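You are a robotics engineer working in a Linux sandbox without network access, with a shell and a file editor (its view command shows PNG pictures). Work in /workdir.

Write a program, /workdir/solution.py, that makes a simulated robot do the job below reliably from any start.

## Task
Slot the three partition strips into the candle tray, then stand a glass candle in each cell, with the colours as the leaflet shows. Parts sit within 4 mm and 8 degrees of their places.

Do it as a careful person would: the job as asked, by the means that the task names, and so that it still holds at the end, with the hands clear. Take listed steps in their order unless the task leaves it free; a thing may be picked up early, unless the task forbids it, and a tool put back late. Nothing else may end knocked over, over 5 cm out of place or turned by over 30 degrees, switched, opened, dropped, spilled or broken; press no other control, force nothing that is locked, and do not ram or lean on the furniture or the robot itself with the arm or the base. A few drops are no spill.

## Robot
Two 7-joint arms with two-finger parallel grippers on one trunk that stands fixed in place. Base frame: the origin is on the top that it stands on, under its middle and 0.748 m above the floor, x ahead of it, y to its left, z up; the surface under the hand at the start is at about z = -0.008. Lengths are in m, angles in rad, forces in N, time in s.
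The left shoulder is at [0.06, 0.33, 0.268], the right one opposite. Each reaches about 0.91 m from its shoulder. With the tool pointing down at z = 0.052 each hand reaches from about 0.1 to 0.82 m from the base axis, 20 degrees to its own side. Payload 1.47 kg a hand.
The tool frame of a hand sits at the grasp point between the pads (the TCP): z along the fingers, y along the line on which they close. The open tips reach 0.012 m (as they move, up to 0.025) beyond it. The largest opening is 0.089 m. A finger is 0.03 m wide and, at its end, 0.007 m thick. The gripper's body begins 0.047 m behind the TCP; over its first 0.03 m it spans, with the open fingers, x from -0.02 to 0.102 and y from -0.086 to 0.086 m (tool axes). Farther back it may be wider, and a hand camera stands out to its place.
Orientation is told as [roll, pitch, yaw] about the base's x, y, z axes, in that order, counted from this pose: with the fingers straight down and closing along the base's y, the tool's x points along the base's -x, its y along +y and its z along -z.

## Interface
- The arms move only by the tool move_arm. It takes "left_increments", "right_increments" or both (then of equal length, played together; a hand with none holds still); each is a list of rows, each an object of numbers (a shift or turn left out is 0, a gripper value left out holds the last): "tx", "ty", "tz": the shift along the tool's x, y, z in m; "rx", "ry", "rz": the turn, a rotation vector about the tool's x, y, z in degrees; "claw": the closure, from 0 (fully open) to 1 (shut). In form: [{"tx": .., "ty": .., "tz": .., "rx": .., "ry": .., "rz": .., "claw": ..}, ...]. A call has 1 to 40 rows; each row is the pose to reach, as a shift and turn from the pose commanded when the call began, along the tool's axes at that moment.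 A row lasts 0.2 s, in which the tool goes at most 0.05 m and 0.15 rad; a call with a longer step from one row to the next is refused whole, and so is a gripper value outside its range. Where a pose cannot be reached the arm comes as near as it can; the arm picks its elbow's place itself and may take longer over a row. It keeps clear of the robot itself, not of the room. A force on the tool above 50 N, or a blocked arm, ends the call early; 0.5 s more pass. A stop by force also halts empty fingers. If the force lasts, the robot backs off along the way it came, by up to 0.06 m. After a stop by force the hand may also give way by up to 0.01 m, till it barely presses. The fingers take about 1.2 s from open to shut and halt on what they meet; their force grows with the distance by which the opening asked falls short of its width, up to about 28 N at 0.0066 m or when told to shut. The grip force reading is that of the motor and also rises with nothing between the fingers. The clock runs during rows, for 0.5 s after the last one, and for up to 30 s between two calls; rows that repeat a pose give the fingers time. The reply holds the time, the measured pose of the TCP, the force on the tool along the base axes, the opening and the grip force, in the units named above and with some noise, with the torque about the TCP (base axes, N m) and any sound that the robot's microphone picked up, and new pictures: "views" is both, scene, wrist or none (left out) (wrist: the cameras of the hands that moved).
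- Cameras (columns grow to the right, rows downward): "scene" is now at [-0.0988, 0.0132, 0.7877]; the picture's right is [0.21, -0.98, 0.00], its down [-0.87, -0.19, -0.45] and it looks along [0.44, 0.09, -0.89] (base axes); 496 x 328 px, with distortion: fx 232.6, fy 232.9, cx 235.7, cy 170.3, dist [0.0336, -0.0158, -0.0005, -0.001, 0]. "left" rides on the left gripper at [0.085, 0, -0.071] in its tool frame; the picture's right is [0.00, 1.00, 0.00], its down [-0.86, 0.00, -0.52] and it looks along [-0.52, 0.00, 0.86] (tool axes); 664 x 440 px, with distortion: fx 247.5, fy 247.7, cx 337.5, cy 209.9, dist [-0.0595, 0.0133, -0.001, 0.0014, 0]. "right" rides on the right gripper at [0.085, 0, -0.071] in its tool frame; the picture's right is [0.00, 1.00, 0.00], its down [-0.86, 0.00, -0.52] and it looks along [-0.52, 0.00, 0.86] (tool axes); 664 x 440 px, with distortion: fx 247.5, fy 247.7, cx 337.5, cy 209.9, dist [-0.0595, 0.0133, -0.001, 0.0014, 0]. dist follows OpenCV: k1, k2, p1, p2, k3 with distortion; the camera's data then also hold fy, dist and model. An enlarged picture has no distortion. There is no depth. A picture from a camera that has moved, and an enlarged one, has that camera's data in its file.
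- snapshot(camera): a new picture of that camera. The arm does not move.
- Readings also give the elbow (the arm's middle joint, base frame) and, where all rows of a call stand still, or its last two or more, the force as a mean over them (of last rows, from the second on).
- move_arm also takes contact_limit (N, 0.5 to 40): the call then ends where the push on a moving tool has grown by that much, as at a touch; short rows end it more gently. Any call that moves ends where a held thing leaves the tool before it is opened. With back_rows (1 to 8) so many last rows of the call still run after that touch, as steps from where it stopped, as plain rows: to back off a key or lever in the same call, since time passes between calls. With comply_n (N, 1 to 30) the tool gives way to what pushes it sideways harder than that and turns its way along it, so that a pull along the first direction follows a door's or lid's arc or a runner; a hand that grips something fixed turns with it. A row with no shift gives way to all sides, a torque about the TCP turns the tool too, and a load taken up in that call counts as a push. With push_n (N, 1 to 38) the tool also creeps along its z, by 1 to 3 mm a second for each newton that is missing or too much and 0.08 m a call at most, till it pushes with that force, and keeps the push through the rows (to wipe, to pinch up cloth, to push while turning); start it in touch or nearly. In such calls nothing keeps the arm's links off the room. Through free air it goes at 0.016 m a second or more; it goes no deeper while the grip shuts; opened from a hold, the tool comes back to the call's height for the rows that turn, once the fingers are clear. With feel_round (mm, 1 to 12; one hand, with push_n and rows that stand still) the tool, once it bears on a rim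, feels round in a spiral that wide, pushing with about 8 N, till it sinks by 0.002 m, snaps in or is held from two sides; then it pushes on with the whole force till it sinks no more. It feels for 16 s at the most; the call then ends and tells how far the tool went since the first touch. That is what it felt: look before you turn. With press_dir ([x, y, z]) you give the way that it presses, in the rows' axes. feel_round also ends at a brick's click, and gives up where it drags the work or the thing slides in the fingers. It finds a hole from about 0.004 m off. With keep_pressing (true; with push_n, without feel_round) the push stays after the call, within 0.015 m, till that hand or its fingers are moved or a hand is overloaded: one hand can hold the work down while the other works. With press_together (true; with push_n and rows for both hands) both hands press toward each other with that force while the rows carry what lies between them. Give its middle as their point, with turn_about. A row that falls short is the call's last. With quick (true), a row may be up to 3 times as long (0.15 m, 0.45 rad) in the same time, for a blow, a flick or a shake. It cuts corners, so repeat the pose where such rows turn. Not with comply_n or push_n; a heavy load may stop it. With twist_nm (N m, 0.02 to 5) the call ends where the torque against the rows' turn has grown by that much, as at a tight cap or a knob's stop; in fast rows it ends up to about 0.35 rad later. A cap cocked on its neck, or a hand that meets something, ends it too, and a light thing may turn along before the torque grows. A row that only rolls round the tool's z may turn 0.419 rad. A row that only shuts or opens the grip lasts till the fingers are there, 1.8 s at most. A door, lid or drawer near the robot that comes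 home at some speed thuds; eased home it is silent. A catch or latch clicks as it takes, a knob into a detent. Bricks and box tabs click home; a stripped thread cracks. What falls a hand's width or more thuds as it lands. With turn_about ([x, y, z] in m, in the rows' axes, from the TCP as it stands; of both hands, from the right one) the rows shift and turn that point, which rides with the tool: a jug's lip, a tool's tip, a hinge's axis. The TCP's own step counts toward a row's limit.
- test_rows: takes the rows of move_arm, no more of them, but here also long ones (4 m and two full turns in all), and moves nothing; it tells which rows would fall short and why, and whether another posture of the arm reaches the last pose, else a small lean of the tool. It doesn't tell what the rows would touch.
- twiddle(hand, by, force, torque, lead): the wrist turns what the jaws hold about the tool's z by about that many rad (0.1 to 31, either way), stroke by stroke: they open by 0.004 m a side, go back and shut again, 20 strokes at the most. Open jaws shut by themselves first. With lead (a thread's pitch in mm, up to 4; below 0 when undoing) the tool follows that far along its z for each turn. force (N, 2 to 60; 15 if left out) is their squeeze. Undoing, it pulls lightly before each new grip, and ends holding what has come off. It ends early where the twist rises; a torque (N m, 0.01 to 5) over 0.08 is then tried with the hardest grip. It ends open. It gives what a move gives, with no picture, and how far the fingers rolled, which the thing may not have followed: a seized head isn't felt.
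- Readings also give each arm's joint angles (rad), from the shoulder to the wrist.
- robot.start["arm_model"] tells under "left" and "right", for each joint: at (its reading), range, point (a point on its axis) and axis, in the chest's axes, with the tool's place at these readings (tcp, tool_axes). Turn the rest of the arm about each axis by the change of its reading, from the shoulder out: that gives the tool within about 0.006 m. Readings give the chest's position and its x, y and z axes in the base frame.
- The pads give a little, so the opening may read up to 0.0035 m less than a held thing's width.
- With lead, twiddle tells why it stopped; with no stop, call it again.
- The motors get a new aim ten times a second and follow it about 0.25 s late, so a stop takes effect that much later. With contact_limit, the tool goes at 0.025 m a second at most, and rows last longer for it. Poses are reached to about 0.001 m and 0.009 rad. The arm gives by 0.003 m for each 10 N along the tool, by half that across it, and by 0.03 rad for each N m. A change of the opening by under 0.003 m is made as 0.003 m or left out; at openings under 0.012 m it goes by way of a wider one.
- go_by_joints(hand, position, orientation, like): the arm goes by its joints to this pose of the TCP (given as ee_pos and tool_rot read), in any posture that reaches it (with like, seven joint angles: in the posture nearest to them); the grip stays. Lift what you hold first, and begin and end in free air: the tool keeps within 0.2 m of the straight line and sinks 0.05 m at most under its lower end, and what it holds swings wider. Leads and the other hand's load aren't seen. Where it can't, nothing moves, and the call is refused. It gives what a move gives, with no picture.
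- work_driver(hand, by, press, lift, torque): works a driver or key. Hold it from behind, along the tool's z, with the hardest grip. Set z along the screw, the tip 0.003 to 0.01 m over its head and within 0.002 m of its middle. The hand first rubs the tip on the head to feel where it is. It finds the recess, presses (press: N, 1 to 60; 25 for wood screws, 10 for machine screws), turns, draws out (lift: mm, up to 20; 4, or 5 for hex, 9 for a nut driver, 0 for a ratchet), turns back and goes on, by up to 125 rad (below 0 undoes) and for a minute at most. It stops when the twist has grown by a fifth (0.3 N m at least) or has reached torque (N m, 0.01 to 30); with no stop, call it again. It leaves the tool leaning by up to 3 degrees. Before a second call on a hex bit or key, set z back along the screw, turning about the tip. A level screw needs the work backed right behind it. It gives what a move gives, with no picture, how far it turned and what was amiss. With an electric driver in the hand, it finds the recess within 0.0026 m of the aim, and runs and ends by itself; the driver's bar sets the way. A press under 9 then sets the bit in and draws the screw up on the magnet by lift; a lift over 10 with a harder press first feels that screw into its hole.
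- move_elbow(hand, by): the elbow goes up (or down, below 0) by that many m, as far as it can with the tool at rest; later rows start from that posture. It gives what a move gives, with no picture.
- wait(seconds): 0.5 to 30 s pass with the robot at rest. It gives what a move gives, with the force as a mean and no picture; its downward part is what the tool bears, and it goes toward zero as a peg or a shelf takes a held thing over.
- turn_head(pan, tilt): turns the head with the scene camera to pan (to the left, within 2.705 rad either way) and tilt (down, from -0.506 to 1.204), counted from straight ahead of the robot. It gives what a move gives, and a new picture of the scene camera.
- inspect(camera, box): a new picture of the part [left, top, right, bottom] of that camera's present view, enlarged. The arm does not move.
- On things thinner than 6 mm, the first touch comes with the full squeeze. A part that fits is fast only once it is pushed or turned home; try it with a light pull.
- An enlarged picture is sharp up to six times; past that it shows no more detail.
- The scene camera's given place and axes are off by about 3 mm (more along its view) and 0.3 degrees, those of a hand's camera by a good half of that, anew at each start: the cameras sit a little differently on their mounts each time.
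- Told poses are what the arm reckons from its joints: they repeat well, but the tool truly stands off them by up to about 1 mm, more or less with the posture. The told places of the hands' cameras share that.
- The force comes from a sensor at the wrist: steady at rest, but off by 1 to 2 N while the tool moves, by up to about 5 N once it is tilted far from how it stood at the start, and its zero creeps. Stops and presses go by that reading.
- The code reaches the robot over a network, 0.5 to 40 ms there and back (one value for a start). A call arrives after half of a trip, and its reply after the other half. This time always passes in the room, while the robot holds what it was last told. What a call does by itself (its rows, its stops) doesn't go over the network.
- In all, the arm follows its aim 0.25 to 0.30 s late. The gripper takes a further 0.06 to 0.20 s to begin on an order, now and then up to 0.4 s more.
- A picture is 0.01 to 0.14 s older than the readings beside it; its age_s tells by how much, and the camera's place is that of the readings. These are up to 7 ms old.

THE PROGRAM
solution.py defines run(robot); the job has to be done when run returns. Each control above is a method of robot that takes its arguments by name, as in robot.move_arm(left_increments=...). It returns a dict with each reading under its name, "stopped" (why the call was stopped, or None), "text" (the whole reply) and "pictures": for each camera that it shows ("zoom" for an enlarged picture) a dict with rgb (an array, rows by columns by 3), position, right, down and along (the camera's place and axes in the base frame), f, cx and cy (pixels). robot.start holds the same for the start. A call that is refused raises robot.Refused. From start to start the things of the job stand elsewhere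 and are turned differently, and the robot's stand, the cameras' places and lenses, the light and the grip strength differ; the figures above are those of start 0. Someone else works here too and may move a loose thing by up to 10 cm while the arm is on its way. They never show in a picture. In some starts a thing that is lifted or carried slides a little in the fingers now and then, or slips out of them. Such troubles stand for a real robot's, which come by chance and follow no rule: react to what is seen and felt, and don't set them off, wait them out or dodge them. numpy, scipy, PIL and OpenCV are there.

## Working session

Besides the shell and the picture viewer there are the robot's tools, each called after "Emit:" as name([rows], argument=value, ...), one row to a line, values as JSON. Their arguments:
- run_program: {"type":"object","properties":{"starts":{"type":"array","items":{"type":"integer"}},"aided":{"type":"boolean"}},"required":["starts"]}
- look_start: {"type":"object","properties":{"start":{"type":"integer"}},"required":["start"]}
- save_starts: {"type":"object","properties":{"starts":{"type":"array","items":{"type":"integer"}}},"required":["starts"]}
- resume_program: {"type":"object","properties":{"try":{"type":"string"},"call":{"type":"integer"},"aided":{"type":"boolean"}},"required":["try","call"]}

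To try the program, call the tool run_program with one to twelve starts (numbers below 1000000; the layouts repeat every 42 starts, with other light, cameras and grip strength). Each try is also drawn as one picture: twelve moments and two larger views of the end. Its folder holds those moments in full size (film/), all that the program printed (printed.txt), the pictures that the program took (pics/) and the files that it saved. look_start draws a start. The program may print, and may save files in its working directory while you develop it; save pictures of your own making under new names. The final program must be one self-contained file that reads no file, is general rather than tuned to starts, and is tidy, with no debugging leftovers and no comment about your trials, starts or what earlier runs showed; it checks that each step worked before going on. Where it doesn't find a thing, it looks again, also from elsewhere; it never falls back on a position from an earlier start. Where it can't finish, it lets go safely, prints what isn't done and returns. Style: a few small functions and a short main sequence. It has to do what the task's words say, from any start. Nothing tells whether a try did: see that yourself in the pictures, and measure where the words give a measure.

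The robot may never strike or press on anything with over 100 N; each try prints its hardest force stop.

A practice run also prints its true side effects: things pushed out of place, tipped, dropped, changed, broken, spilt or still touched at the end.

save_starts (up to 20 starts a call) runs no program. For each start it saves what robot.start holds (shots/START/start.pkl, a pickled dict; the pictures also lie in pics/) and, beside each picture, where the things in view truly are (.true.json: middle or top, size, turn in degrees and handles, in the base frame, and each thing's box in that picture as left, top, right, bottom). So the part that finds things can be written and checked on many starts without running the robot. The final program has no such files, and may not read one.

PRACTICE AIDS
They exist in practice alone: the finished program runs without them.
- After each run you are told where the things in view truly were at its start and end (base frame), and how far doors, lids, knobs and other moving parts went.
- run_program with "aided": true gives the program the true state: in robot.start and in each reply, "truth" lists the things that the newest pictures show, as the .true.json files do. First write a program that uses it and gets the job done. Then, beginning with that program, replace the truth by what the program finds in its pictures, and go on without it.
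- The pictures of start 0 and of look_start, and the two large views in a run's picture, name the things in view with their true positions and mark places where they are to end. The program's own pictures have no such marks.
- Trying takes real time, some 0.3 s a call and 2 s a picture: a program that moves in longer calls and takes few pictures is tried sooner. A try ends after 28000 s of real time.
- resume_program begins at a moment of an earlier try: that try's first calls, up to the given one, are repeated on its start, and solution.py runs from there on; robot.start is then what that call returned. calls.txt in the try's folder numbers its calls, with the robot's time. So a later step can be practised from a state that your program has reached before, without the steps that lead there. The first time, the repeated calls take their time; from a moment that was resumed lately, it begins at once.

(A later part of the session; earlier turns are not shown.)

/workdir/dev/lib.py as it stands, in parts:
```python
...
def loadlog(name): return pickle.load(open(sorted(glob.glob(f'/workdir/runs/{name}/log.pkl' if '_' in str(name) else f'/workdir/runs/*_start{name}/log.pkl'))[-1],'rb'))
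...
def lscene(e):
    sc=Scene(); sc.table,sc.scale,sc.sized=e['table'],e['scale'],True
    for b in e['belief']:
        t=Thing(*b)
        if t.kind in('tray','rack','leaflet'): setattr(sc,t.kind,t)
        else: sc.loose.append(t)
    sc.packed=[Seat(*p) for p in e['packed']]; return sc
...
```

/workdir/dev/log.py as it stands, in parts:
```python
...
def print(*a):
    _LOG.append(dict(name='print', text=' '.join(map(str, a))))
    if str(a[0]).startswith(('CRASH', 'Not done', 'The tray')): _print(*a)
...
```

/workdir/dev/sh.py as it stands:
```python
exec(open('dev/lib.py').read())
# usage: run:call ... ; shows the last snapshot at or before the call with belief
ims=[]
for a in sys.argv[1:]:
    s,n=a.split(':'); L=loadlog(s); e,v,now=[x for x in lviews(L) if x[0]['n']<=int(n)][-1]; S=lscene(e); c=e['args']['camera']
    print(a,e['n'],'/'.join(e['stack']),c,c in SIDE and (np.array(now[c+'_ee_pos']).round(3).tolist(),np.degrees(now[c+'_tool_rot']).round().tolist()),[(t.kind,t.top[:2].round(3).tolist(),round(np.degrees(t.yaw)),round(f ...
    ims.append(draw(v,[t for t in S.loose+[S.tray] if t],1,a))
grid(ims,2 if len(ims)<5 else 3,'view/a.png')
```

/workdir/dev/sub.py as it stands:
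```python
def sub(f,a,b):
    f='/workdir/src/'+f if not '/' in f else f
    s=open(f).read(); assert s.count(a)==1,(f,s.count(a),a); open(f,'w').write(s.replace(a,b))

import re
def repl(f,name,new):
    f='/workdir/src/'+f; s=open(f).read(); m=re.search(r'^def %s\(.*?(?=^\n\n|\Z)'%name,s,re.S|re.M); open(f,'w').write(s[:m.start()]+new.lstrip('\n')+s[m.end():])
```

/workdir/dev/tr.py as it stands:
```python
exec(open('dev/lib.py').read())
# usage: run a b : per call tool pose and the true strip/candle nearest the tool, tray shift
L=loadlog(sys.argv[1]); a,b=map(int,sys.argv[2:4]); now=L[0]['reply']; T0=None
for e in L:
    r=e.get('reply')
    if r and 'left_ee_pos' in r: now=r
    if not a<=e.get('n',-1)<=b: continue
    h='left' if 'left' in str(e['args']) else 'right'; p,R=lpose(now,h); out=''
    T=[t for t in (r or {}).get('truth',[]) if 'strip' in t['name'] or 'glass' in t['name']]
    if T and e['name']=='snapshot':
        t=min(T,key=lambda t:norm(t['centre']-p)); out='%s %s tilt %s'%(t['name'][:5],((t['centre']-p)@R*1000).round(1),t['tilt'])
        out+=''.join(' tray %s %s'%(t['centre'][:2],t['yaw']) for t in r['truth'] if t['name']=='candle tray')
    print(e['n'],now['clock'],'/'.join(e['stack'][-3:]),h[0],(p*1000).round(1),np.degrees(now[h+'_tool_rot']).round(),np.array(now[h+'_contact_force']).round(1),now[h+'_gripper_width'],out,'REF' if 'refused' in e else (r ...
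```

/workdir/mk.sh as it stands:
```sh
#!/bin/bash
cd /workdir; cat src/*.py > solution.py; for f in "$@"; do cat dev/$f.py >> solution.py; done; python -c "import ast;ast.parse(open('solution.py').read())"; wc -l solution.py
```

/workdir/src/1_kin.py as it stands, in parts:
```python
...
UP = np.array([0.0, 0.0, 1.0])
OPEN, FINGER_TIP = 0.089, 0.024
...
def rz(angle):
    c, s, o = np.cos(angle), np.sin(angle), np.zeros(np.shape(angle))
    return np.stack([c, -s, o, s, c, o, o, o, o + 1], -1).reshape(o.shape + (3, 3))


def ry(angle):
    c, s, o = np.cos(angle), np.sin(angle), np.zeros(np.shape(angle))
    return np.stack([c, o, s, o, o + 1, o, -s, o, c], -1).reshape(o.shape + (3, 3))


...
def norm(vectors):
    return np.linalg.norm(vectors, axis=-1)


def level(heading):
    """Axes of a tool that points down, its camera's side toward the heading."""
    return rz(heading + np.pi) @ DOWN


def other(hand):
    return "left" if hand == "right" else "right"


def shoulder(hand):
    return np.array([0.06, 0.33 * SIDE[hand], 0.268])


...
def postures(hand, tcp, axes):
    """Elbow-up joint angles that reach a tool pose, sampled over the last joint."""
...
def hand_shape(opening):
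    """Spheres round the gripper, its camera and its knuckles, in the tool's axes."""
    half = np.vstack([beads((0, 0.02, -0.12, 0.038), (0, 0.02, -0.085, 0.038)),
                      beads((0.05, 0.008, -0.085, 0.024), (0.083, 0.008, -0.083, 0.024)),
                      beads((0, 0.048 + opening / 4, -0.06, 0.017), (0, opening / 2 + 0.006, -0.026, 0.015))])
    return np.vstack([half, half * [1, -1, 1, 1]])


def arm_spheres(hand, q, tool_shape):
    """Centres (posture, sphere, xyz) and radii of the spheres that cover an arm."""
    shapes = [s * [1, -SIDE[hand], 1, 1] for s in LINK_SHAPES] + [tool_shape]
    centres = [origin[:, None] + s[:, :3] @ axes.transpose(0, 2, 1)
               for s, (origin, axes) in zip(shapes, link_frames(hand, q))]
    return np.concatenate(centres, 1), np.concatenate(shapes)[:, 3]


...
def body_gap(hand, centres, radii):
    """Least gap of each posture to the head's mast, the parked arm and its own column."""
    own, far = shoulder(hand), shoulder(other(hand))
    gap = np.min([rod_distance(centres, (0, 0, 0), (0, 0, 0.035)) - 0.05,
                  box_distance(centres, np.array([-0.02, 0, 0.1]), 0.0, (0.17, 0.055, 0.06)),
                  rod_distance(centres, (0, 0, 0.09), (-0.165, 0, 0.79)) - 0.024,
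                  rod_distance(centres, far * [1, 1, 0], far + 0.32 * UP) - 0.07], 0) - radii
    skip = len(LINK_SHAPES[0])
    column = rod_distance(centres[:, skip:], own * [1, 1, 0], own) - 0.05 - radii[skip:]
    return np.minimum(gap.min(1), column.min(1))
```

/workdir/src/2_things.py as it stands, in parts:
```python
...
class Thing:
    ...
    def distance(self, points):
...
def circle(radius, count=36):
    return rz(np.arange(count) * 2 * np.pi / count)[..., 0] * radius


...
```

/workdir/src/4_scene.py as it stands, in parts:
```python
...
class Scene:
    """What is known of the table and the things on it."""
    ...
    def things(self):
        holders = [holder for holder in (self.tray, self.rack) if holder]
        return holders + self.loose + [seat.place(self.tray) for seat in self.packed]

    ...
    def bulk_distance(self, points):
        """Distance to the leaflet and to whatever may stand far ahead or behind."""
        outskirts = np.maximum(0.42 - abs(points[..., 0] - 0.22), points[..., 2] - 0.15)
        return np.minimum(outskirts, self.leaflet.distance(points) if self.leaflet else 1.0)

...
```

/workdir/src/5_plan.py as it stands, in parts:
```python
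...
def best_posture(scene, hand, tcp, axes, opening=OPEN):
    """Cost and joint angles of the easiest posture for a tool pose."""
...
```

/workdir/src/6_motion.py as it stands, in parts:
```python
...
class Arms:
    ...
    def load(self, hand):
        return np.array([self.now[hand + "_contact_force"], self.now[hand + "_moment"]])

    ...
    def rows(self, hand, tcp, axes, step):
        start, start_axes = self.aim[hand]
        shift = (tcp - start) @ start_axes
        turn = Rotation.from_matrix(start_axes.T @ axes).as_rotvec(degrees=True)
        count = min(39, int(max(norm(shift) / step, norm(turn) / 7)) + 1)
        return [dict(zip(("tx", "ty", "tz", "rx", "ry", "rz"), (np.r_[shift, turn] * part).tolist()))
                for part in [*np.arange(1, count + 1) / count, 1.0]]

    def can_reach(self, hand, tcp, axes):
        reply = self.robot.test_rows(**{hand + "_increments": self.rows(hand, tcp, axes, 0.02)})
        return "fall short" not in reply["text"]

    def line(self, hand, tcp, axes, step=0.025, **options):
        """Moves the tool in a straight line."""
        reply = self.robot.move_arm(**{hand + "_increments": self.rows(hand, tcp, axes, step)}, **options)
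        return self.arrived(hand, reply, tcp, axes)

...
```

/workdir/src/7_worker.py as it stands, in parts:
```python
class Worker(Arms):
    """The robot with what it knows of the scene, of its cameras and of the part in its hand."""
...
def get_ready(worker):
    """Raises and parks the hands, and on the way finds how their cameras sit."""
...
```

```bash
cd /workdir && python dev/rep.py 15 21 22 23 24 25 | cut -c1-150 | grep -v "^   proud" | grep -v "not in the fingers" | head -120
```

```text
== 15 calls 476 dscale -0.16% dtable 0.8
   154 >> Trying again: yellow candle at (0, 0.5) the yellow candle isn't seen where it was
   166 >> DEV dropped yellow [0.4   0.381 0.057]
   215 >> DEV dropped red [ 0.345 -0.187  0.057]
   251 >> DEV dropped blue [ 0.236 -0.071  0.057]
   295 6 find_parts/stand_up/pick STOP stopped in row 5 (left hand): the held thing left the tool; the commanded pose is now the measured o [0.3568, 0
   305 >> Trying again: yellow candle at (0, -0.5) no such part is seen
   341 >> Trying again: yellow candle at (0, -0.5) the yellow candle isn't seen where it was
   373 >> Trying again: yellow candle at (0, -0.5) no such part is seen
   476 >> The tray is packed.
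== 21 calls 630 dscale -0.02% dtable 0.1
   117 >> DEV dropped yellow [ 0.413 -0.117  0.063]
   161 >> DEV dropped red [0.432 0.032 0.063]
   211 >> DEV dropped blue [ 0.212 -0.197  0.063]
   279 >> Trying again: yellow candle at (0, -0.5) no such part is seen
   294 find_parts/stand_up/pick REFUSED it found no way there; nothing moved
   296 find_parts/stand_up/pick REFUSED it found no way there; nothing moved
   296 >> Trying again: yellow candle at (0, -0.5) the left hand doesn't get to the fallen candle
   370 find_parts/stand_up/make_room REFUSED it found no way there; nothing moved
   372 find_parts/stand_up/make_room REFUSED it found no way there; nothing moved
   375 find_parts/stand_up/make_room REFUSED it found no way there; nothing moved
   376 find_parts/stand_up/make_room REFUSED it found no way there; nothing moved
   376 >> Trying again: blue candle at (-1, -0.5) the left hand doesn't get to the fallen candle
   394 find_parts/stand_up/make_room SHORT right hand would fall short: row 3, 4, 5, 6, 7 (row 3: the arm would meet the robot's body; short by 0.007 
   394 >> Trying again: blue candle at (-1, -0.5) the right hand doesn't get to the fallen candle
   402 find_parts/stand_up/make_room SHORT right hand would fall short: row 3, 4, 5, 6, 7 (row 3: the arm would meet the robot's body; short by 0.006 
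   402 >> Trying again: blue candle at (-1, -0.5) the right hand doesn't get to the fallen candle
   427 find_parts/stand_up/make_room SHORT left hand would fall short: row 2, 3, 4, 5, 6, 7 (row 2: the arm would meet the robot's body; short by 0.00
   433 find_parts/stand_up/make_room REFUSED it found no way there; nothing moved
   434 find_parts/stand_up/make_room REFUSED it found no way there; nothing moved
   434 >> Trying again: blue candle at (-1, -0.5) the left hand doesn't get to the fallen candle
   453 find_parts/stand_up/make_room SHORT left hand would fall short: row 2, 3, 4, 5, 6, 7 (row 2: the arm would meet the robot's body; short by 0.00
   459 find_parts/stand_up/make_room REFUSED it found no way there; nothing moved
   460 find_parts/stand_up/make_room REFUSED it found no way there; nothing moved
   460 >> Trying again: blue candle at (-1, -0.5) the left hand doesn't get to the fallen candle
   482 find_parts/stand_up/make_room REFUSED it found no way there; nothing moved
   484 find_parts/stand_up/make_room REFUSED it found no way there; nothing moved
   490 find_parts/stand_up/make_room REFUSED it found no way there; nothing moved
   492 find_parts/stand_up/make_room REFUSED it found no way there; nothing moved
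   492 >> Trying again: blue candle at (-1, -0.5) the left hand doesn't get to the fallen candle
   514 find_parts/stand_up/make_room REFUSED it found no way there; nothing moved
   516 find_parts/stand_up/make_room REFUSED it found no way there; nothing moved
   516 >> Trying again: blue candle at (-1, -0.5) the left hand doesn't get to the fallen candle
   536 >> Trying again: blue candle at (-1, -0.5) no hand can take it there
   556 find_parts/stand_up/pick REFUSED it found no way there; nothing moved
   558 find_parts/stand_up/pick REFUSED it found no way there; nothing moved
   558 >> Trying again: blue candle at (-1, -0.5) the left hand doesn't get to the fallen candle
   567 find_parts/stand_up/make_room REFUSED it found no way there; nothing moved
   569 find_parts/stand_up/make_room REFUSED it found no way there; nothing moved
   573 find_parts/stand_up/make_room REFUSED it found no way there; nothing moved
   574 find_parts/stand_up/make_room REFUSED it found no way there; nothing moved
   574 >> Trying again: blue candle at (-1, -0.5) no hand gets above the fallen candle
   597 find_parts/stand_up/pick REFUSED it found no way there; nothing moved
   599 find_parts/stand_up/pick REFUSED it found no way there; nothing moved
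   599 >> Trying again: blue candle at (-1, -0.5) the left hand doesn't get to the fallen candle
   620 find_parts/stand_up/make_room SHORT left hand would fall short: row 3, 4, 5, 6, 7 (row 3: the arm would meet the robot's body; short by 0.005 m
   622 find_parts/stand_up/make_room REFUSED it found no way there; nothing moved
   623 find_parts/stand_up/make_room REFUSED it found no way there; nothing moved
   623 >> Trying again: blue candle at (-1, -0.5) the left hand doesn't get to the fallen candle
   630 >> Not done: blue candle at (-1, -0.5), red candle at (1, -0.5)
== 22 calls 450 dscale -0.07% dtable 0.1
   168 >> DEV dropped yellow [0.4   0.038 0.063]
   209 >> Trying again: red candle at (-1, 0.5) the red candle isn't seen where it was
   221 >> DEV dropped red [ 0.1   -0.12   0.063]
   266 >> DEV dropped blue [0.413 0.148 0.063]
   321 >> Trying again: yellow candle at (0, -0.5) no such part is seen
   348 >> Trying again: yellow candle at (0, -0.5) no such part is seen
   450 >> The tray is packed.
== 23 calls 572 dscale -0.07% dtable 0.0
   57 >> caught [  1.3  -0.  -29.8] [0.1 0.1 0.1] [ 10.   1. -10.]
   88 >> caught [  0.1  -0.4 -15.3] [-0.8  0.9 -2.1] [-22.  18.   0.]
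   92 >> caught [ -0.8   0.2 -16.4] [-0.2  0.2 -1.6] [-13. -72.   0.]
   96 >> caught [ -0.7   0.2 -13.9] [-0.3 -0.   0.3] [-4. 40.  0.]
   124 >> caught [  0.5   0.2 -15.3] [-0.1 -0.1 -0.2] [-22.  18.   0.]
   126 >> caught [  0.5   0.2 -14.1] [0. 0. 0.] [-1. 10. 10.]
   148 >> DEV dropped yellow [ 0.436 -0.023  0.063]
   200 >> DEV dropped red [ 0.469 -0.262  0.063]
   233 >> Trying again: blue candle at (1, 0.5) the blue candle isn't seen where it was
   245 >> DEV dropped blue [0.088 0.099 0.063]
   265 5 pick/pick/shift STOP stopped in row 5 (left hand): the held thing left the tool; the commanded pose is now the measured o [0.3009, -0.2369, 0
   299 find_parts/stand_up/pick SHORT left hand would fall short: row 1, 2, 3, 4, 5, 6, 7 (row 1: the arm would meet the robot's body; short by 0.01
   299 >> Trying again: blue candle at (1, 0.5) the left hand doesn't get to the fallen candle
   319 >> Trying again: blue candle at (1, 0.5) no hand can take it there
   348 5 find_parts/stand_up/pick STOP stopped in row 5 (right hand): the held thing left the tool; the commanded pose is now the measured  [0.3792, 0
   351 5 find_parts/stand_up/put_down STOP stopped (right hand): the arm was blocked; the commanded pose is now the measured one [0.4037, 0.0149, 0.12
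   372 5 pick/pick/shift STOP stopped in row 8 (left hand): the held thing left the tool; the commanded pose is now the measured o [0.3021, -0.2362, 0
   401 find_parts/stand_up/pick SHORT left hand would fall short: row 1, 2, 3, 4, 5, 6, 7 (row 1: the arm would meet the robot's body; short by 0.01
   401 >> Trying again: blue candle at (1, 0.5) the left hand doesn't get to the fallen candle
   448 >> Trying again: blue candle at (1, 0.5) no such part is seen
   487 >> Trying again: blue candle at (1, 0.5) no such part is seen
   499 find_parts/stand_up/pick REFUSED it found no way there; nothing moved
   501 find_parts/stand_up/pick REFUSED it found no way there; nothing moved
   501 >> Trying again: blue candle at (1, 0.5) the left hand doesn't get to the fallen candle
   503 hover_over/visit/travel REFUSED it found no way there; nothing moved
   505 hover_over/visit/travel REFUSED it found no way there; nothing moved
   543 find_parts/stand_up/pick REFUSED it found no way there; nothing moved
   544 find_parts/stand_up/pick REFUSED it found no way there; nothing moved
   544 >> Trying again: blue candle at (1, 0.5) the right hand doesn't get to the fallen candle
   564 find_parts/stand_up/pick REFUSED it found no way there; nothing moved
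   566 find_parts/stand_up/pick REFUSED it found no way there; nothing moved
   566 >> Trying again: blue candle at (1, 0.5) the left hand doesn't get to the fallen candle
   572 >> Not done: blue candle at (1, 0.5), yellow candle at (0, -0.5), blue candle at (-1, -0.5), red candle at (1, -0.5)
== 24 calls 493 dscale -0.20% dtable 0.4
   109 >> caught [ -0.4  -0.2 -18.9] [ 0.1  0.4 -2.2] [  -8. -143.  -20.]
   113 >> caught [  0.9   0.  -18.2] [ 0.3  0.2 -0.5] [-20. -64. -10.]
   115 >> caught [  0.7  -0.1 -16.5] [-0.2  0.3 -0.1] [ 46.  28. -10.]
   171 >> DEV dropped yellow [ 0.083 -0.091  0.065]
   216 >> DEV dropped red [ 0.406 -0.208  0.065]
   265 >> DEV dropped blue [ 0.287 -0.126  0.065]
   327 >> Trying again: yellow candle at (0, -0.5) no such part is seen
   353 >> Trying again: yellow candle at (0, -0.5) no such part is seen
   493 >> The tray is packed.
== 25 calls 583 dscale -0.33% dtable -0.3
   68 >> caught [ -0.    0.5 -31.8] [ 0.1  0.3 -0.4] [ 28. -22.   0.]
   170 >> DEV dropped yellow [ 0.265 -0.198  0.065]
   210 >> DEV dropped red [ 0.19  -0.081  0.065]
   256 >> DEV dropped blue [0.373 0.025 0.065]
   355 >> Trying again: blue candle at (-1, -0.5) no such part is seen
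   378 >> Trying again: blue candle at (-1, -0.5) the fallen candle isn't seen where it was
   403 >> Trying again: blue candle at (-1, -0.5) the fallen candle isn't seen where it was
```

```bash
cd /workdir && python dev/tr.py 23 345 353 | cut -c1-170; python dev/sh.py 25:256 25:378 23:352 23:448 | cut -c1-200; python - <<'E'
exec(open('dev/lib.py').read())
L=loadlog(25); print([t for t in [e for e in L if e['name']=='snapshot' and e['n']<=378][-1]['reply']['truth'] if t['tilt']>5])
seen=set()
for d in sorted(glob.glob('runs/01[678]*/log.pkl')):
    L=loadlog(d.split('/')[1])
    for e in L:
        if e['name']=='test_rows' and 'fall short' in (t:=e['reply']['text']):
            import re; k=re.sub(r'[-\d., ]+',' ',t)
            if k not in seen: seen.add(k); print(t[:420])
E
```

```text
345 514.2 pick/pick/jaws r [379.1  22.8 108.1] [ -0. -17. -42.] [-0.4  0.1 -0.4] 0.0547  
346 518.0 pick/pick/line r [379.6  22.2  32.7] [ -0. -17. -42.] [-0.3  0.1 -0.4] 0.0547  
347 520.0 pick/pick/jaws r [379.6  22.3  32.9] [ -0. -17. -42.] [-0.2  0.2 -0.1] 0.0449  
348 521.4 pick/shift/line r [379.2  23.   94.9] [  0. -17. -42.] [-0.4  0.3 -0.5] 0.018  and): the held thing left the tool;
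349 523.2 rise/shift/line r [379.6  22.4 160. ] [  0. -17. -43.] [-0.5  0.  -0.6] 0.0  
350 524.9 visit/travel/hop r [394.4  -2.6 117.2] [-30.  20. -45.] [ 0.   0.3 -0.6] 0.0  
351 526.2 visit/travel/hop r [403.7  14.9 125.6] [-30.  50. -42.] [ 0.1  0.8 -0.2] 0.0   arm was blocked; the commanded pos
352 527.9 put_down/let_go/jaws r [403.5  15.1 125.6] [-30.  50. -42.] [ 0.1  0.5 -0.6] 0.0496  
353 529.2 rise/shift/line r [403.6  14.8 160.9] [-30.  50. -42.] [ 0.1  0.6 -0.4] 0.0496  
25:256 249 pick/pick/approach/look right ([0.377, 0.036, 0.112], [-0.0, 0.0, -120.0]) [('fallen', [0.31, -0.238], 302, 0.26), ('fallen', [0.257, -0.116], 148, 0.28)]
25:378 378 find_parts/stand_up/look left ([0.341, -0.015, 0.185], [0.0, -0.0, 20.0]) [('fallen', [0.429, 0.037], 20, 0.08)]
23:352 344 find_parts/stand_up/pick/pick/approach/look right ([0.379, 0.023, 0.108], [-0.0, -17.0, -42.0]) [('fallen', [0.018, 0.099], 180, 0.0), ('fallen', [0.469, -0.189], 85, 0.24), ('fallen', [0.3
23:448 448 find_parts/stand_up/put_down/glance/look left ([0.437, -0.21, 0.16], [-0.0, 73.0, -165.0]) [('fallen', [0.381, 0.014], 136, 0.14), ('fallen', [0.018, 0.099], 180, 0.0)]
[{'name': 'glass candle', 'centre': [0.424, 0.034, 0.034], 'size': [0.048, 0.048, 0.067], 'yaw': -111.0, 'tilt': 57, 'foot_top_z': [-0.013, 0.08]}]
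left hand would fall short: row 4, 5, 6, 7 (row 4: the arm would meet the robot's body; short by 0.006 m and 0.0 rad; no clear posture reaches the last pose from here; it does with the tool turned by [-0.017, 0.401, 0.332] rad about the base axes)
right hand would fall short: row 3, 4, 5, 6, 7 (row 3: the arm would meet the robot's body; short by 0.007 m and 0.0 rad; no clear posture reaches the last pose from here; it does with the tool turned by [-0.332, 0.209, 0.332] rad about the base axes)
right hand would fall short: row 3, 4, 5, 6, 7 (row 3: the arm would meet the robot's body; short by 0.006 m and 0.0 rad; no clear posture reaches the last pose from here)
left hand would fall short: row 2, 3, 4, 5, 6, 7 (row 2: the arm would meet the robot's body; short by 0.005 m and 0.0 rad; no clear posture reaches the last pose from here)
```

View /workdir/view/a.png

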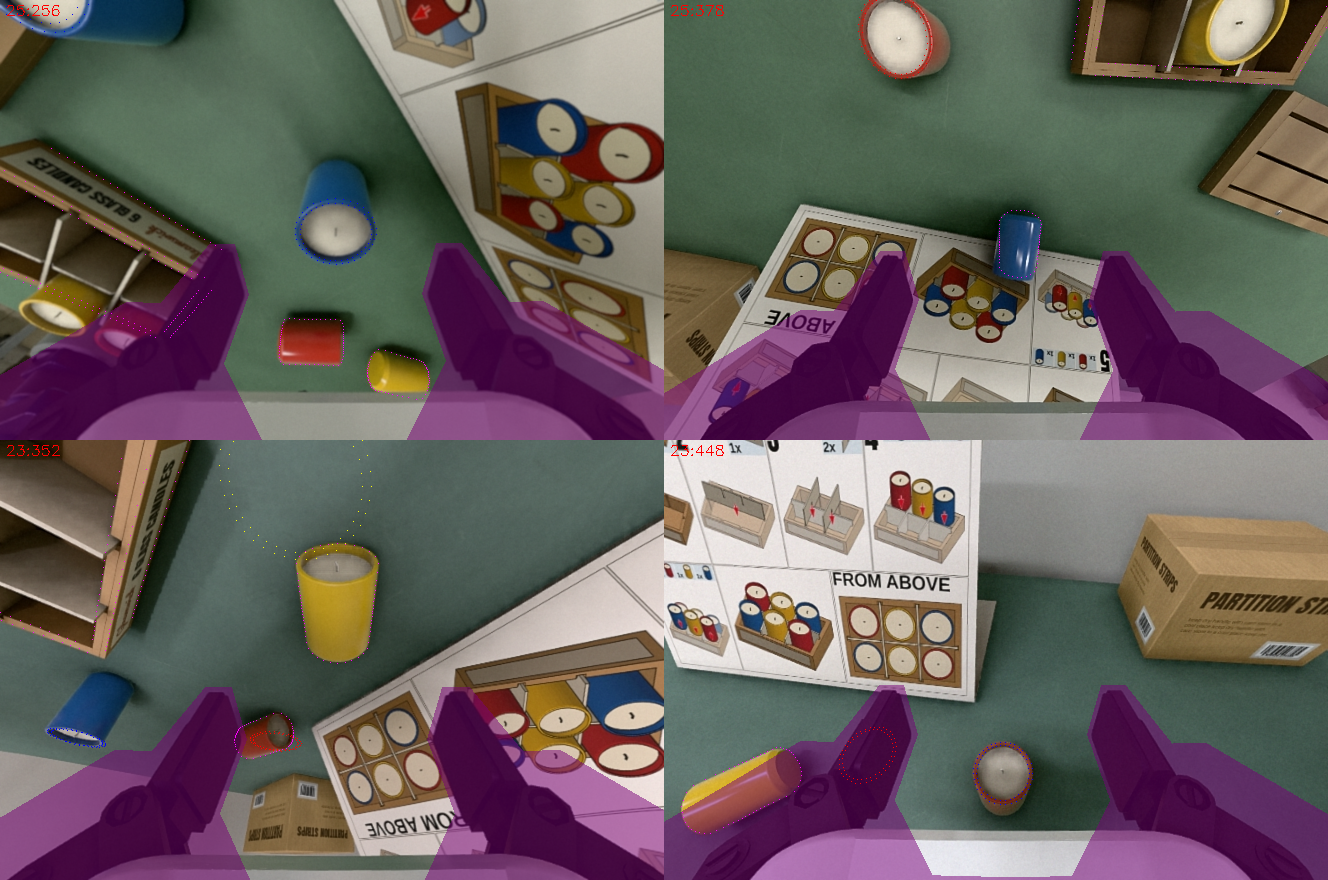

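```bash
cd /workdir && python - <<'E'
exec(open('dev/lib.py').read())
L=loadlog(23)
for e in L:
    if e.get('n') in (349,350,351): print(e['n'],np.array(e['args'].get('like',[])),np.array(e['reply']['right_joint angles']),e['args'].get('position'),e['reply']['right_elbow'])
q=np.array(e0['reply']['right_joint angles']) if (e0:=[e for e in L if e.get('n')==351][0]) else 0
c,r=arm_spheres('right',q[None],hand_shape(0)); S=lscene(e0); print(body_gap('right',c,r),(S.leaflet.distance(c)-r).min(),[(t.kind,round(float((t.distance(c)-r).min()),3)) for t in S.things()]); print(e0['reply']['text'][:200])
E
cat > dev/x3.py <<'E'

def run(robot):
    import pickle
    w = Worker(robot); get_ready(w); rng = np.random.default_rng(int(robot.start['left_ee_pos'][0] * 1e4)); out = []
    while len(out) < 700:
        h = ('left', 'right')[len(out) % 2]; c = [shoulder(other(h)), shoulder(other(h)), 0 * UP, shoulder(h)][rng.integers(4)]
        tcp = c * [1, 1, 0] + rz(rng.uniform(-2.4, 2.4))[:, 0] * rng.uniform(0.08, 0.25) + UP * rng.choice([0.035, 0.07, 0.18])
        axes = level(rng.uniform(0, 6.28)) @ ry(rng.choice([0, 0, 0, .25, -.25, .5, .7, 1.0]))
        cost, q = best_posture(w.scene, h, tcp, axes)
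        if q is None or not -0.03 < body_gap(h, *arm_spheres(h, q[None], hand_shape(OPEN)))[0] < 0.05: continue
        s, R = w.aim[h]; row = dict(zip(("tx", "ty", "tz", "rx", "ry", "rz"), np.r_[(tcp - s) @ R, Rotation.from_matrix(R.T @ axes).as_rotvec(degrees=True)].tolist()))
        out.append((h, tcp, axes, robot.test_rows(**{h + '_increments': [row]})['text']))
        if len(out) % 50 == 0: pickle.dump(out, open('rows.pkl', 'wb'))
        import time
        if len(out) == 1: t0 = time.time()
        if time.time() - t0 > 900: break
    pickle.dump(out, open('rows.pkl', 'wb')); print(len(out))
E
./mk.sh x3
```

```text
349 [] [ 0.79  0.13  0.17  2.1  -0.38  0.99 -1.22] None [0.1171, -0.2599, 0.552]
350 [ 0.63  0.58  0.02  1.58  0.23  1.56 -1.86] [ 0.63  0.58  0.02  1.58  0.23  1.56 -1.86] [0.3934123326761763, -0.002426694862939966, 0.11733597309391919] [0.224, -0.2079, 0.485]
351 [ 0.48  1.03 -0.13  1.06  0.84  2.14 -2.5 ] [ 0.53  0.82 -0.01  1.3   0.53  1.86 -2.2 ] [0.42266780407050003, 0.018826509101583788, 0.14451983610904773] [0.276, -0.2051, 0.43]
[0.07] -0.00675594652513907 [('tray', 0.167), ('rack', 0.201), ('yellow', 0.108), ('fallen', 0.359), ('fallen', 0.161), ('blue', 0.235), ('red', 0.099), ('long', 0.21), ('short', 0.175), ('short', 0.165), ('yellow', 0.21), ('red', 0.223)]
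clock: 526.2
left_ee_pos: [0.4561, 0.6004, 0.3119]
left_tool_rot: [0.0, 0.004, -2.543]
left_contact_force: [0.2, 0.2, -0.6]
left_moment: [-0.03, 0.03, 0.02]
left_gripper_width: 0.0887
left_finger_forc
1286 solution.py
```

Emit:
run_program(starts=[0,1], aided=true)

```text
start 0: the program ran to its end; ended at 37 s after 712 calls; force stops 0; side effects: none; picture: runs/019_start0/film.png
truly, at the start (base frame, m): candle tray middle [0.363, 0.043, 0.011], turned -18.0 degrees; long partition strip middle [0.284, 0.325, 0.021], turned -85.0 degrees; short partition strip middle [0.204, 0.318, 0.021], turned -85.0 degrees; short partition strip middle [0.244, 0.321, 0.021], turned -85.0 degrees; glass candle middle [0.378, -0.277, 0.026], turned 82.0 degrees; glass candle middle [0.181, 0.16, 0.026], turned -79.0 degrees; glass candle middle [0.291, -0.125, 0.026], turned 12.0 degrees; glass candle middle [0.288, -0.222, 0.026], turned 142.0 degrees; glass candle middle [0.485, -0.166, 0.026], turned 146.0 degrees; glass candle middle [0.193, -0.024, 0.026], turned 144.0 degrees; leaflet middle [0.603, 0.168, 0.128], turned -85.0 degrees; partition strip carton middle [0.75, -0.371, 0.066], turned -81.0 degrees
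truly, at the end (base frame, m): candle tray middle [0.363, 0.043, 0.011], turned -18.0 degrees; long partition strip middle [0.284, 0.325, 0.021], turned -85.0 degrees; short partition strip middle [0.204, 0.318, 0.021], turned -85.0 degrees; short partition strip middle [0.244, 0.321, 0.021], turned -85.0 degrees; glass candle middle [0.378, -0.277, 0.026], turned 82.0 degrees; glass candle middle [0.181, 0.16, 0.026], turned -79.0 degrees; glass candle middle [0.291, -0.125, 0.026], turned 12.0 degrees; glass candle middle [0.288, -0.222, 0.026], turned 142.0 degrees; glass candle middle [0.485, -0.166, 0.026], turned 146.0 degrees; glass candle middle [0.193, -0.024, 0.026], turned 144.0 degrees; partition strip carton middle [0.75, -0.371, 0.066], turned -81.0 degrees
700

start 1: the program ran to its end; ended at 41 s after 715 calls; force stops 0; side effects: none; picture: runs/019_start1/film.png
truly, at the start (base frame, m): candle tray middle [0.213, 0.169, 0.014], turned -17.0 degrees; long partition strip middle [0.295, 0.393, 0.024], turned -92.0 degrees; short partition strip middle [0.215, 0.396, 0.024], turned -92.0 degrees; short partition strip middle [0.255, 0.395, 0.024], turned -92.0 degrees; glass candle middle [0.142, -0.07, 0.029], turned -2.0 degrees; glass candle middle [0.229, -0.031, 0.029], turned -163.0 degrees; glass candle middle [0.335, -0.155, 0.029], turned 36.0 degrees; glass candle middle [0.097, -0.223, 0.029], turned -22.0 degrees; glass candle middle [0.315, 0.02, 0.029], turned 167.0 degrees; glass candle middle [0.375, 0.128, 0.029], turned -102.0 degrees; leaflet middle [0.59, 0.167, 0.126], turned -108.0 degrees; partition strip carton middle [0.672, -0.353, 0.067], turned -88.0 degrees
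truly, at the end (base frame, m): candle tray middle [0.213, 0.169, 0.014], turned -17.0 degrees; long partition strip middle [0.295, 0.393, 0.024], turned -92.0 degrees; short partition strip middle [0.215, 0.396, 0.024], turned -92.0 degrees; short partition strip middle [0.255, 0.395, 0.024], turned -92.0 degrees; glass candle middle [0.142, -0.07, 0.029], turned -2.0 degrees; glass candle middle [0.229, -0.031, 0.029], turned -163.0 degrees; glass candle middle [0.335, -0.155, 0.029], turned 36.0 degrees; glass candle middle [0.097, -0.223, 0.029], turned -22.0 degrees; glass candle middle [0.315, 0.02, 0.029], turned 167.0 degrees; glass candle middle [0.375, 0.128, 0.029], turned -102.0 degrees; partition strip carton middle [0.672, -0.353, 0.067], turned -88.0 degrees
700
```

```bash
cd /workdir && ./mk.sh && python - <<'E'
exec(open('dev/lib.py').read())
import re,collections
D=[o for f in glob.glob('runs/019*/rows.pkl') for o in pickle.load(open(f,'rb'))]
C=collections.Counter(re.sub(r'[-\d., ]+|left|right',' ',d[3]) for d in D)
for k,n in C.most_common(14): print(n,k[:260])
E
```

```text
1269 solution.py
545   hand would fall short: row (row : the arm would meet the robot's body; short by m and rad; another posture of the arm reaches the last pose)
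358 every row is in reach
219   hand would fall short: row (row : the arm would meet the robot's body; short by m and rad; no clear posture reaches the last pose from here; it does with the tool turned by [ ] rad about the base axes)
98   hand would fall short: row (row : joint at its end ( is at the shoulder); short by m and rad; another posture of the arm reaches the last pose)
86   hand would fall short: row (row : the arm would meet the robot's body; short by m and rad; no clear posture reaches the last pose from here)
33   hand would fall short: row (row : joint at its end ( is at the shoulder); short by m and rad; no clear posture reaches the last pose from here; it does with the tool turned by [ ] rad about the base axes)
31   hand would fall short: row (row : the arm would meet the other arm; short by m and rad; no clear posture reaches the last pose from here; it does with the tool turned by [ ] rad about the base axes)
13   hand would fall short: row (row : joint at its end ( is at the shoulder); short by m and rad; no clear posture reaches the last pose from here)
13   hand would fall short: row (row : the arm would meet the other arm; short by m and rad; no clear posture reaches the last pose from here)
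4   hand would fall short: row (row : the arm would meet the other arm; short by m and rad; another posture of the arm reaches the last pose)
```

```bash
cd /workdir && cat > dev/t21.py <<'E'
exec(open('dev/lib.py').read())
D=[o for f in glob.glob('runs/019*/rows.pkl') for o in pickle.load(open(f,'rb'))]
import matplotlib; matplotlib.use('Agg')
E
python dev/t21.py 2>&1 | tail -1; cat > dev/t21.py <<'E'
exec(open('dev/lib.py').read())
D=[o for f in glob.glob('runs/019*/rows.pkl') for o in pickle.load(open(f,'rb'))]
S=Scene(); R=[]
im=np.full((500,1500,3),255,np.uint8)
for h,tcp,axes,text in D:
    bad='no clear' in text; q=best_posture(S,h,tcp,axes)[1]; c,r=arm_spheres(h,q[None],hand_shape(OPEN))
    k=int(np.argmin([norm((tcp-p)[:2]) for p in (shoulder(other(h)),0*UP,shoulder(h))])); Q=postures(h,tcp,axes)
    R.append((k,bad,body_gap(h,*arm_spheres(h,Q,hand_shape(OPEN))).max(),abs(axes[2,0])<.01))
    if abs(axes[2,0])<.01:
        p=((shoulder(other(h)),0*UP,shoulder(h))[k]-tcp)@axes; cv2.circle(im,(int(250+500*k+p[0]*950),int(400-abs(p[1])*950)),3 if tcp[2]<.1 else 2,(0,0,255) if bad else (0,160,0),-1 if tcp[2]<.1 else 1)
for k in range(3):
    for s in hand_shape(OPEN): cv2.circle(im,(int(250+500*k+s[0]*950),int(400-s[1]*950)),int(s[3]*950),(0,0,0),1)
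    for x in np.arange(-.25,.26,.05): cv2.line(im,(int(250+500*k+x*950),400),(int(250+500*k+x*950),405),(0,0,0))
cv2.imwrite('view/a.png',im[130:]); R=np.array(R,float)
for k in range(3):
    print(k,[('%.3f'%g,'%d/%d'%(R[m,1].sum(),m.sum())) for g in np.arange(-.03,.05,.01) for m in [(R[:,0]==k)&(R[:,2]>=g)&(R[:,2]<g+.01)]])
E
python dev/t21.py
```

```text
ModuleNotFoundError: No module named 'matplotlib'
0 [('-0.030', '70/70'), ('-0.020', '57/62'), ('-0.010', '46/65'), ('0.000', '18/61'), ('0.010', '7/55'), ('0.020', '3/64'), ('0.030', '2/57'), ('0.040', '0/43')]
1 [('-0.030', '29/36'), ('-0.020', '40/57'), ('-0.010', '21/67'), ('0.000', '6/63'), ('0.010', '2/85'), ('0.020', '1/97'), ('0.030', '0/106'), ('0.040', '1/110')]
2 [('-0.030', '8/8'), ('-0.020', '16/16'), ('-0.010', '29/29'), ('0.000', '19/29'), ('0.010', '12/36'), ('0.020', '5/32'), ('0.030', '1/27'), ('0.040', '2/51')]
```

View /workdir/view/a.png

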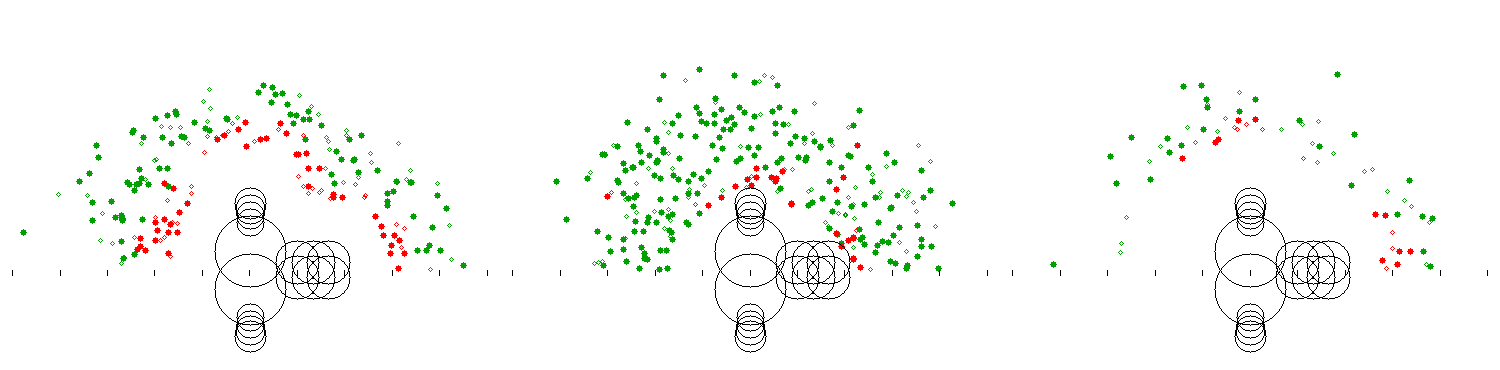

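```bash
cd /workdir && python - <<'E'
import sys,re; sys.path.insert(0,'dev')
from sub import *
sub('1_kin.py','own * [1, 1, 0], own) - 0.05 -','own * [1, 1, 0], own) - 0.06 -')
sub('1_kin.py','(-0.165, 0, 0.79)) - 0.024','(-0.165, 0, 0.79)) - 0.02')
sub('1_kin.py','(0.17, 0.055, 0.06)','(0.16, 0.045, 0.06)')
E
python dev/t21.py; cat > dev/t22.py <<'E'
exec(open('dev/lib.py').read())
for d in [d for a in sys.argv[1:] for d in sorted(glob.glob(f'runs/{a}*/log.pkl'))]:
    name=d.split('/')[1]; L=loadlog(name); G=[]
    for e in L:
        if e['name'] in('move_arm','go_by_joints') and 'reply' in e and e['table']!=-.005:
            h='left' if 'left' in str(e['args']) else 'right'; r=e['reply']; S=lscene(e); c,rad=arm_spheres(h,np.array(r[h+'_joint angles'])[None],hand_shape(r[h+'_gripper_width']))
            G.append((e['n'],body_gap(h,c,rad)[0],(S.bulk_distance(c)-rad).min(),min((t.distance(c)-rad).min() for t in S.things()),(c[...,2]-S.table-rad).min()))
    G=np.array(G)
    if G[:,2:].min()<.02 or G[:,1].min()<0: print(name,*['%s %.0f@%d'%(l,G[:,i+1].min()*1000,G[G[:,i+1].argmin(),0]) for i,l in enumerate(('body','bulk','things','table'))])
E
python dev/t22.py 012_start7 016_start7 012_start16 017 018
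```

```text
0 [('-0.030', '68/68'), ('-0.020', '59/63'), ('-0.010', '45/64'), ('0.000', '18/62'), ('0.010', '8/56'), ('0.020', '3/62'), ('0.030', '2/58'), ('0.040', '0/43')]
1 [('-0.030', '20/23'), ('-0.020', '38/53'), ('-0.010', '31/60'), ('0.000', '5/63'), ('0.010', '4/75'), ('0.020', '0/101'), ('0.030', '1/110'), ('0.040', '1/97')]
2 [('-0.030', '15/15'), ('-0.020', '29/29'), ('-0.010', '21/27'), ('0.000', '12/34'), ('0.010', '5/35'), ('0.020', '1/29'), ('0.030', '1/45'), ('0.040', '1/8')]
012_start7 body 12@231 bulk -5@67 things 15@49 table 56@65
016_start7 body 8@279 bulk 84@237 things 10@65 table 51@79
012_start16 body 4@203 bulk 41@122 things 18@221 table 62@61
017_start10 body 22@187 bulk 56@151 things 14@131 table 61@71
017_start12 body 25@140 bulk 51@51 things 16@93 table 66@106
017_start13 body 32@366 bulk 39@350 things 9@113 table 59@112
017_start14 body 38@293 bulk 63@246 things 16@61 table 68@71
017_start15 body 24@81 bulk 35@354 things 14@52 table 62@62
017_start17 body 2@298 bulk 34@108 things 16@47 table 68@61
017_start18 body 36@202 bulk 52@147 things 13@242 table 68@58
017_start19 body 39@99 bulk 49@229 things 16@50 table 67@60
017_start20 body 37@165 bulk 33@86 things 15@69 table 67@68
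017_start9 body 31@77 bulk 28@122 things -2@280 table 25@286
018_start15 body -19@361 bulk 26@398 things -1@294 table 21@334
018_start21 body -15@572 bulk 36@326 things -3@267 table 25@275
018_start22 body 5@104 bulk 13@345 things -9@362 table 19@361
018_start23 body -4@498 bulk -7@351 things 0@476 table 21@445
018_start24 body 0@395 bulk 34@355 things -9@399 table 16@398
018_start25 body 6@126 bulk 42@522 things -1@291 table 24@351
```

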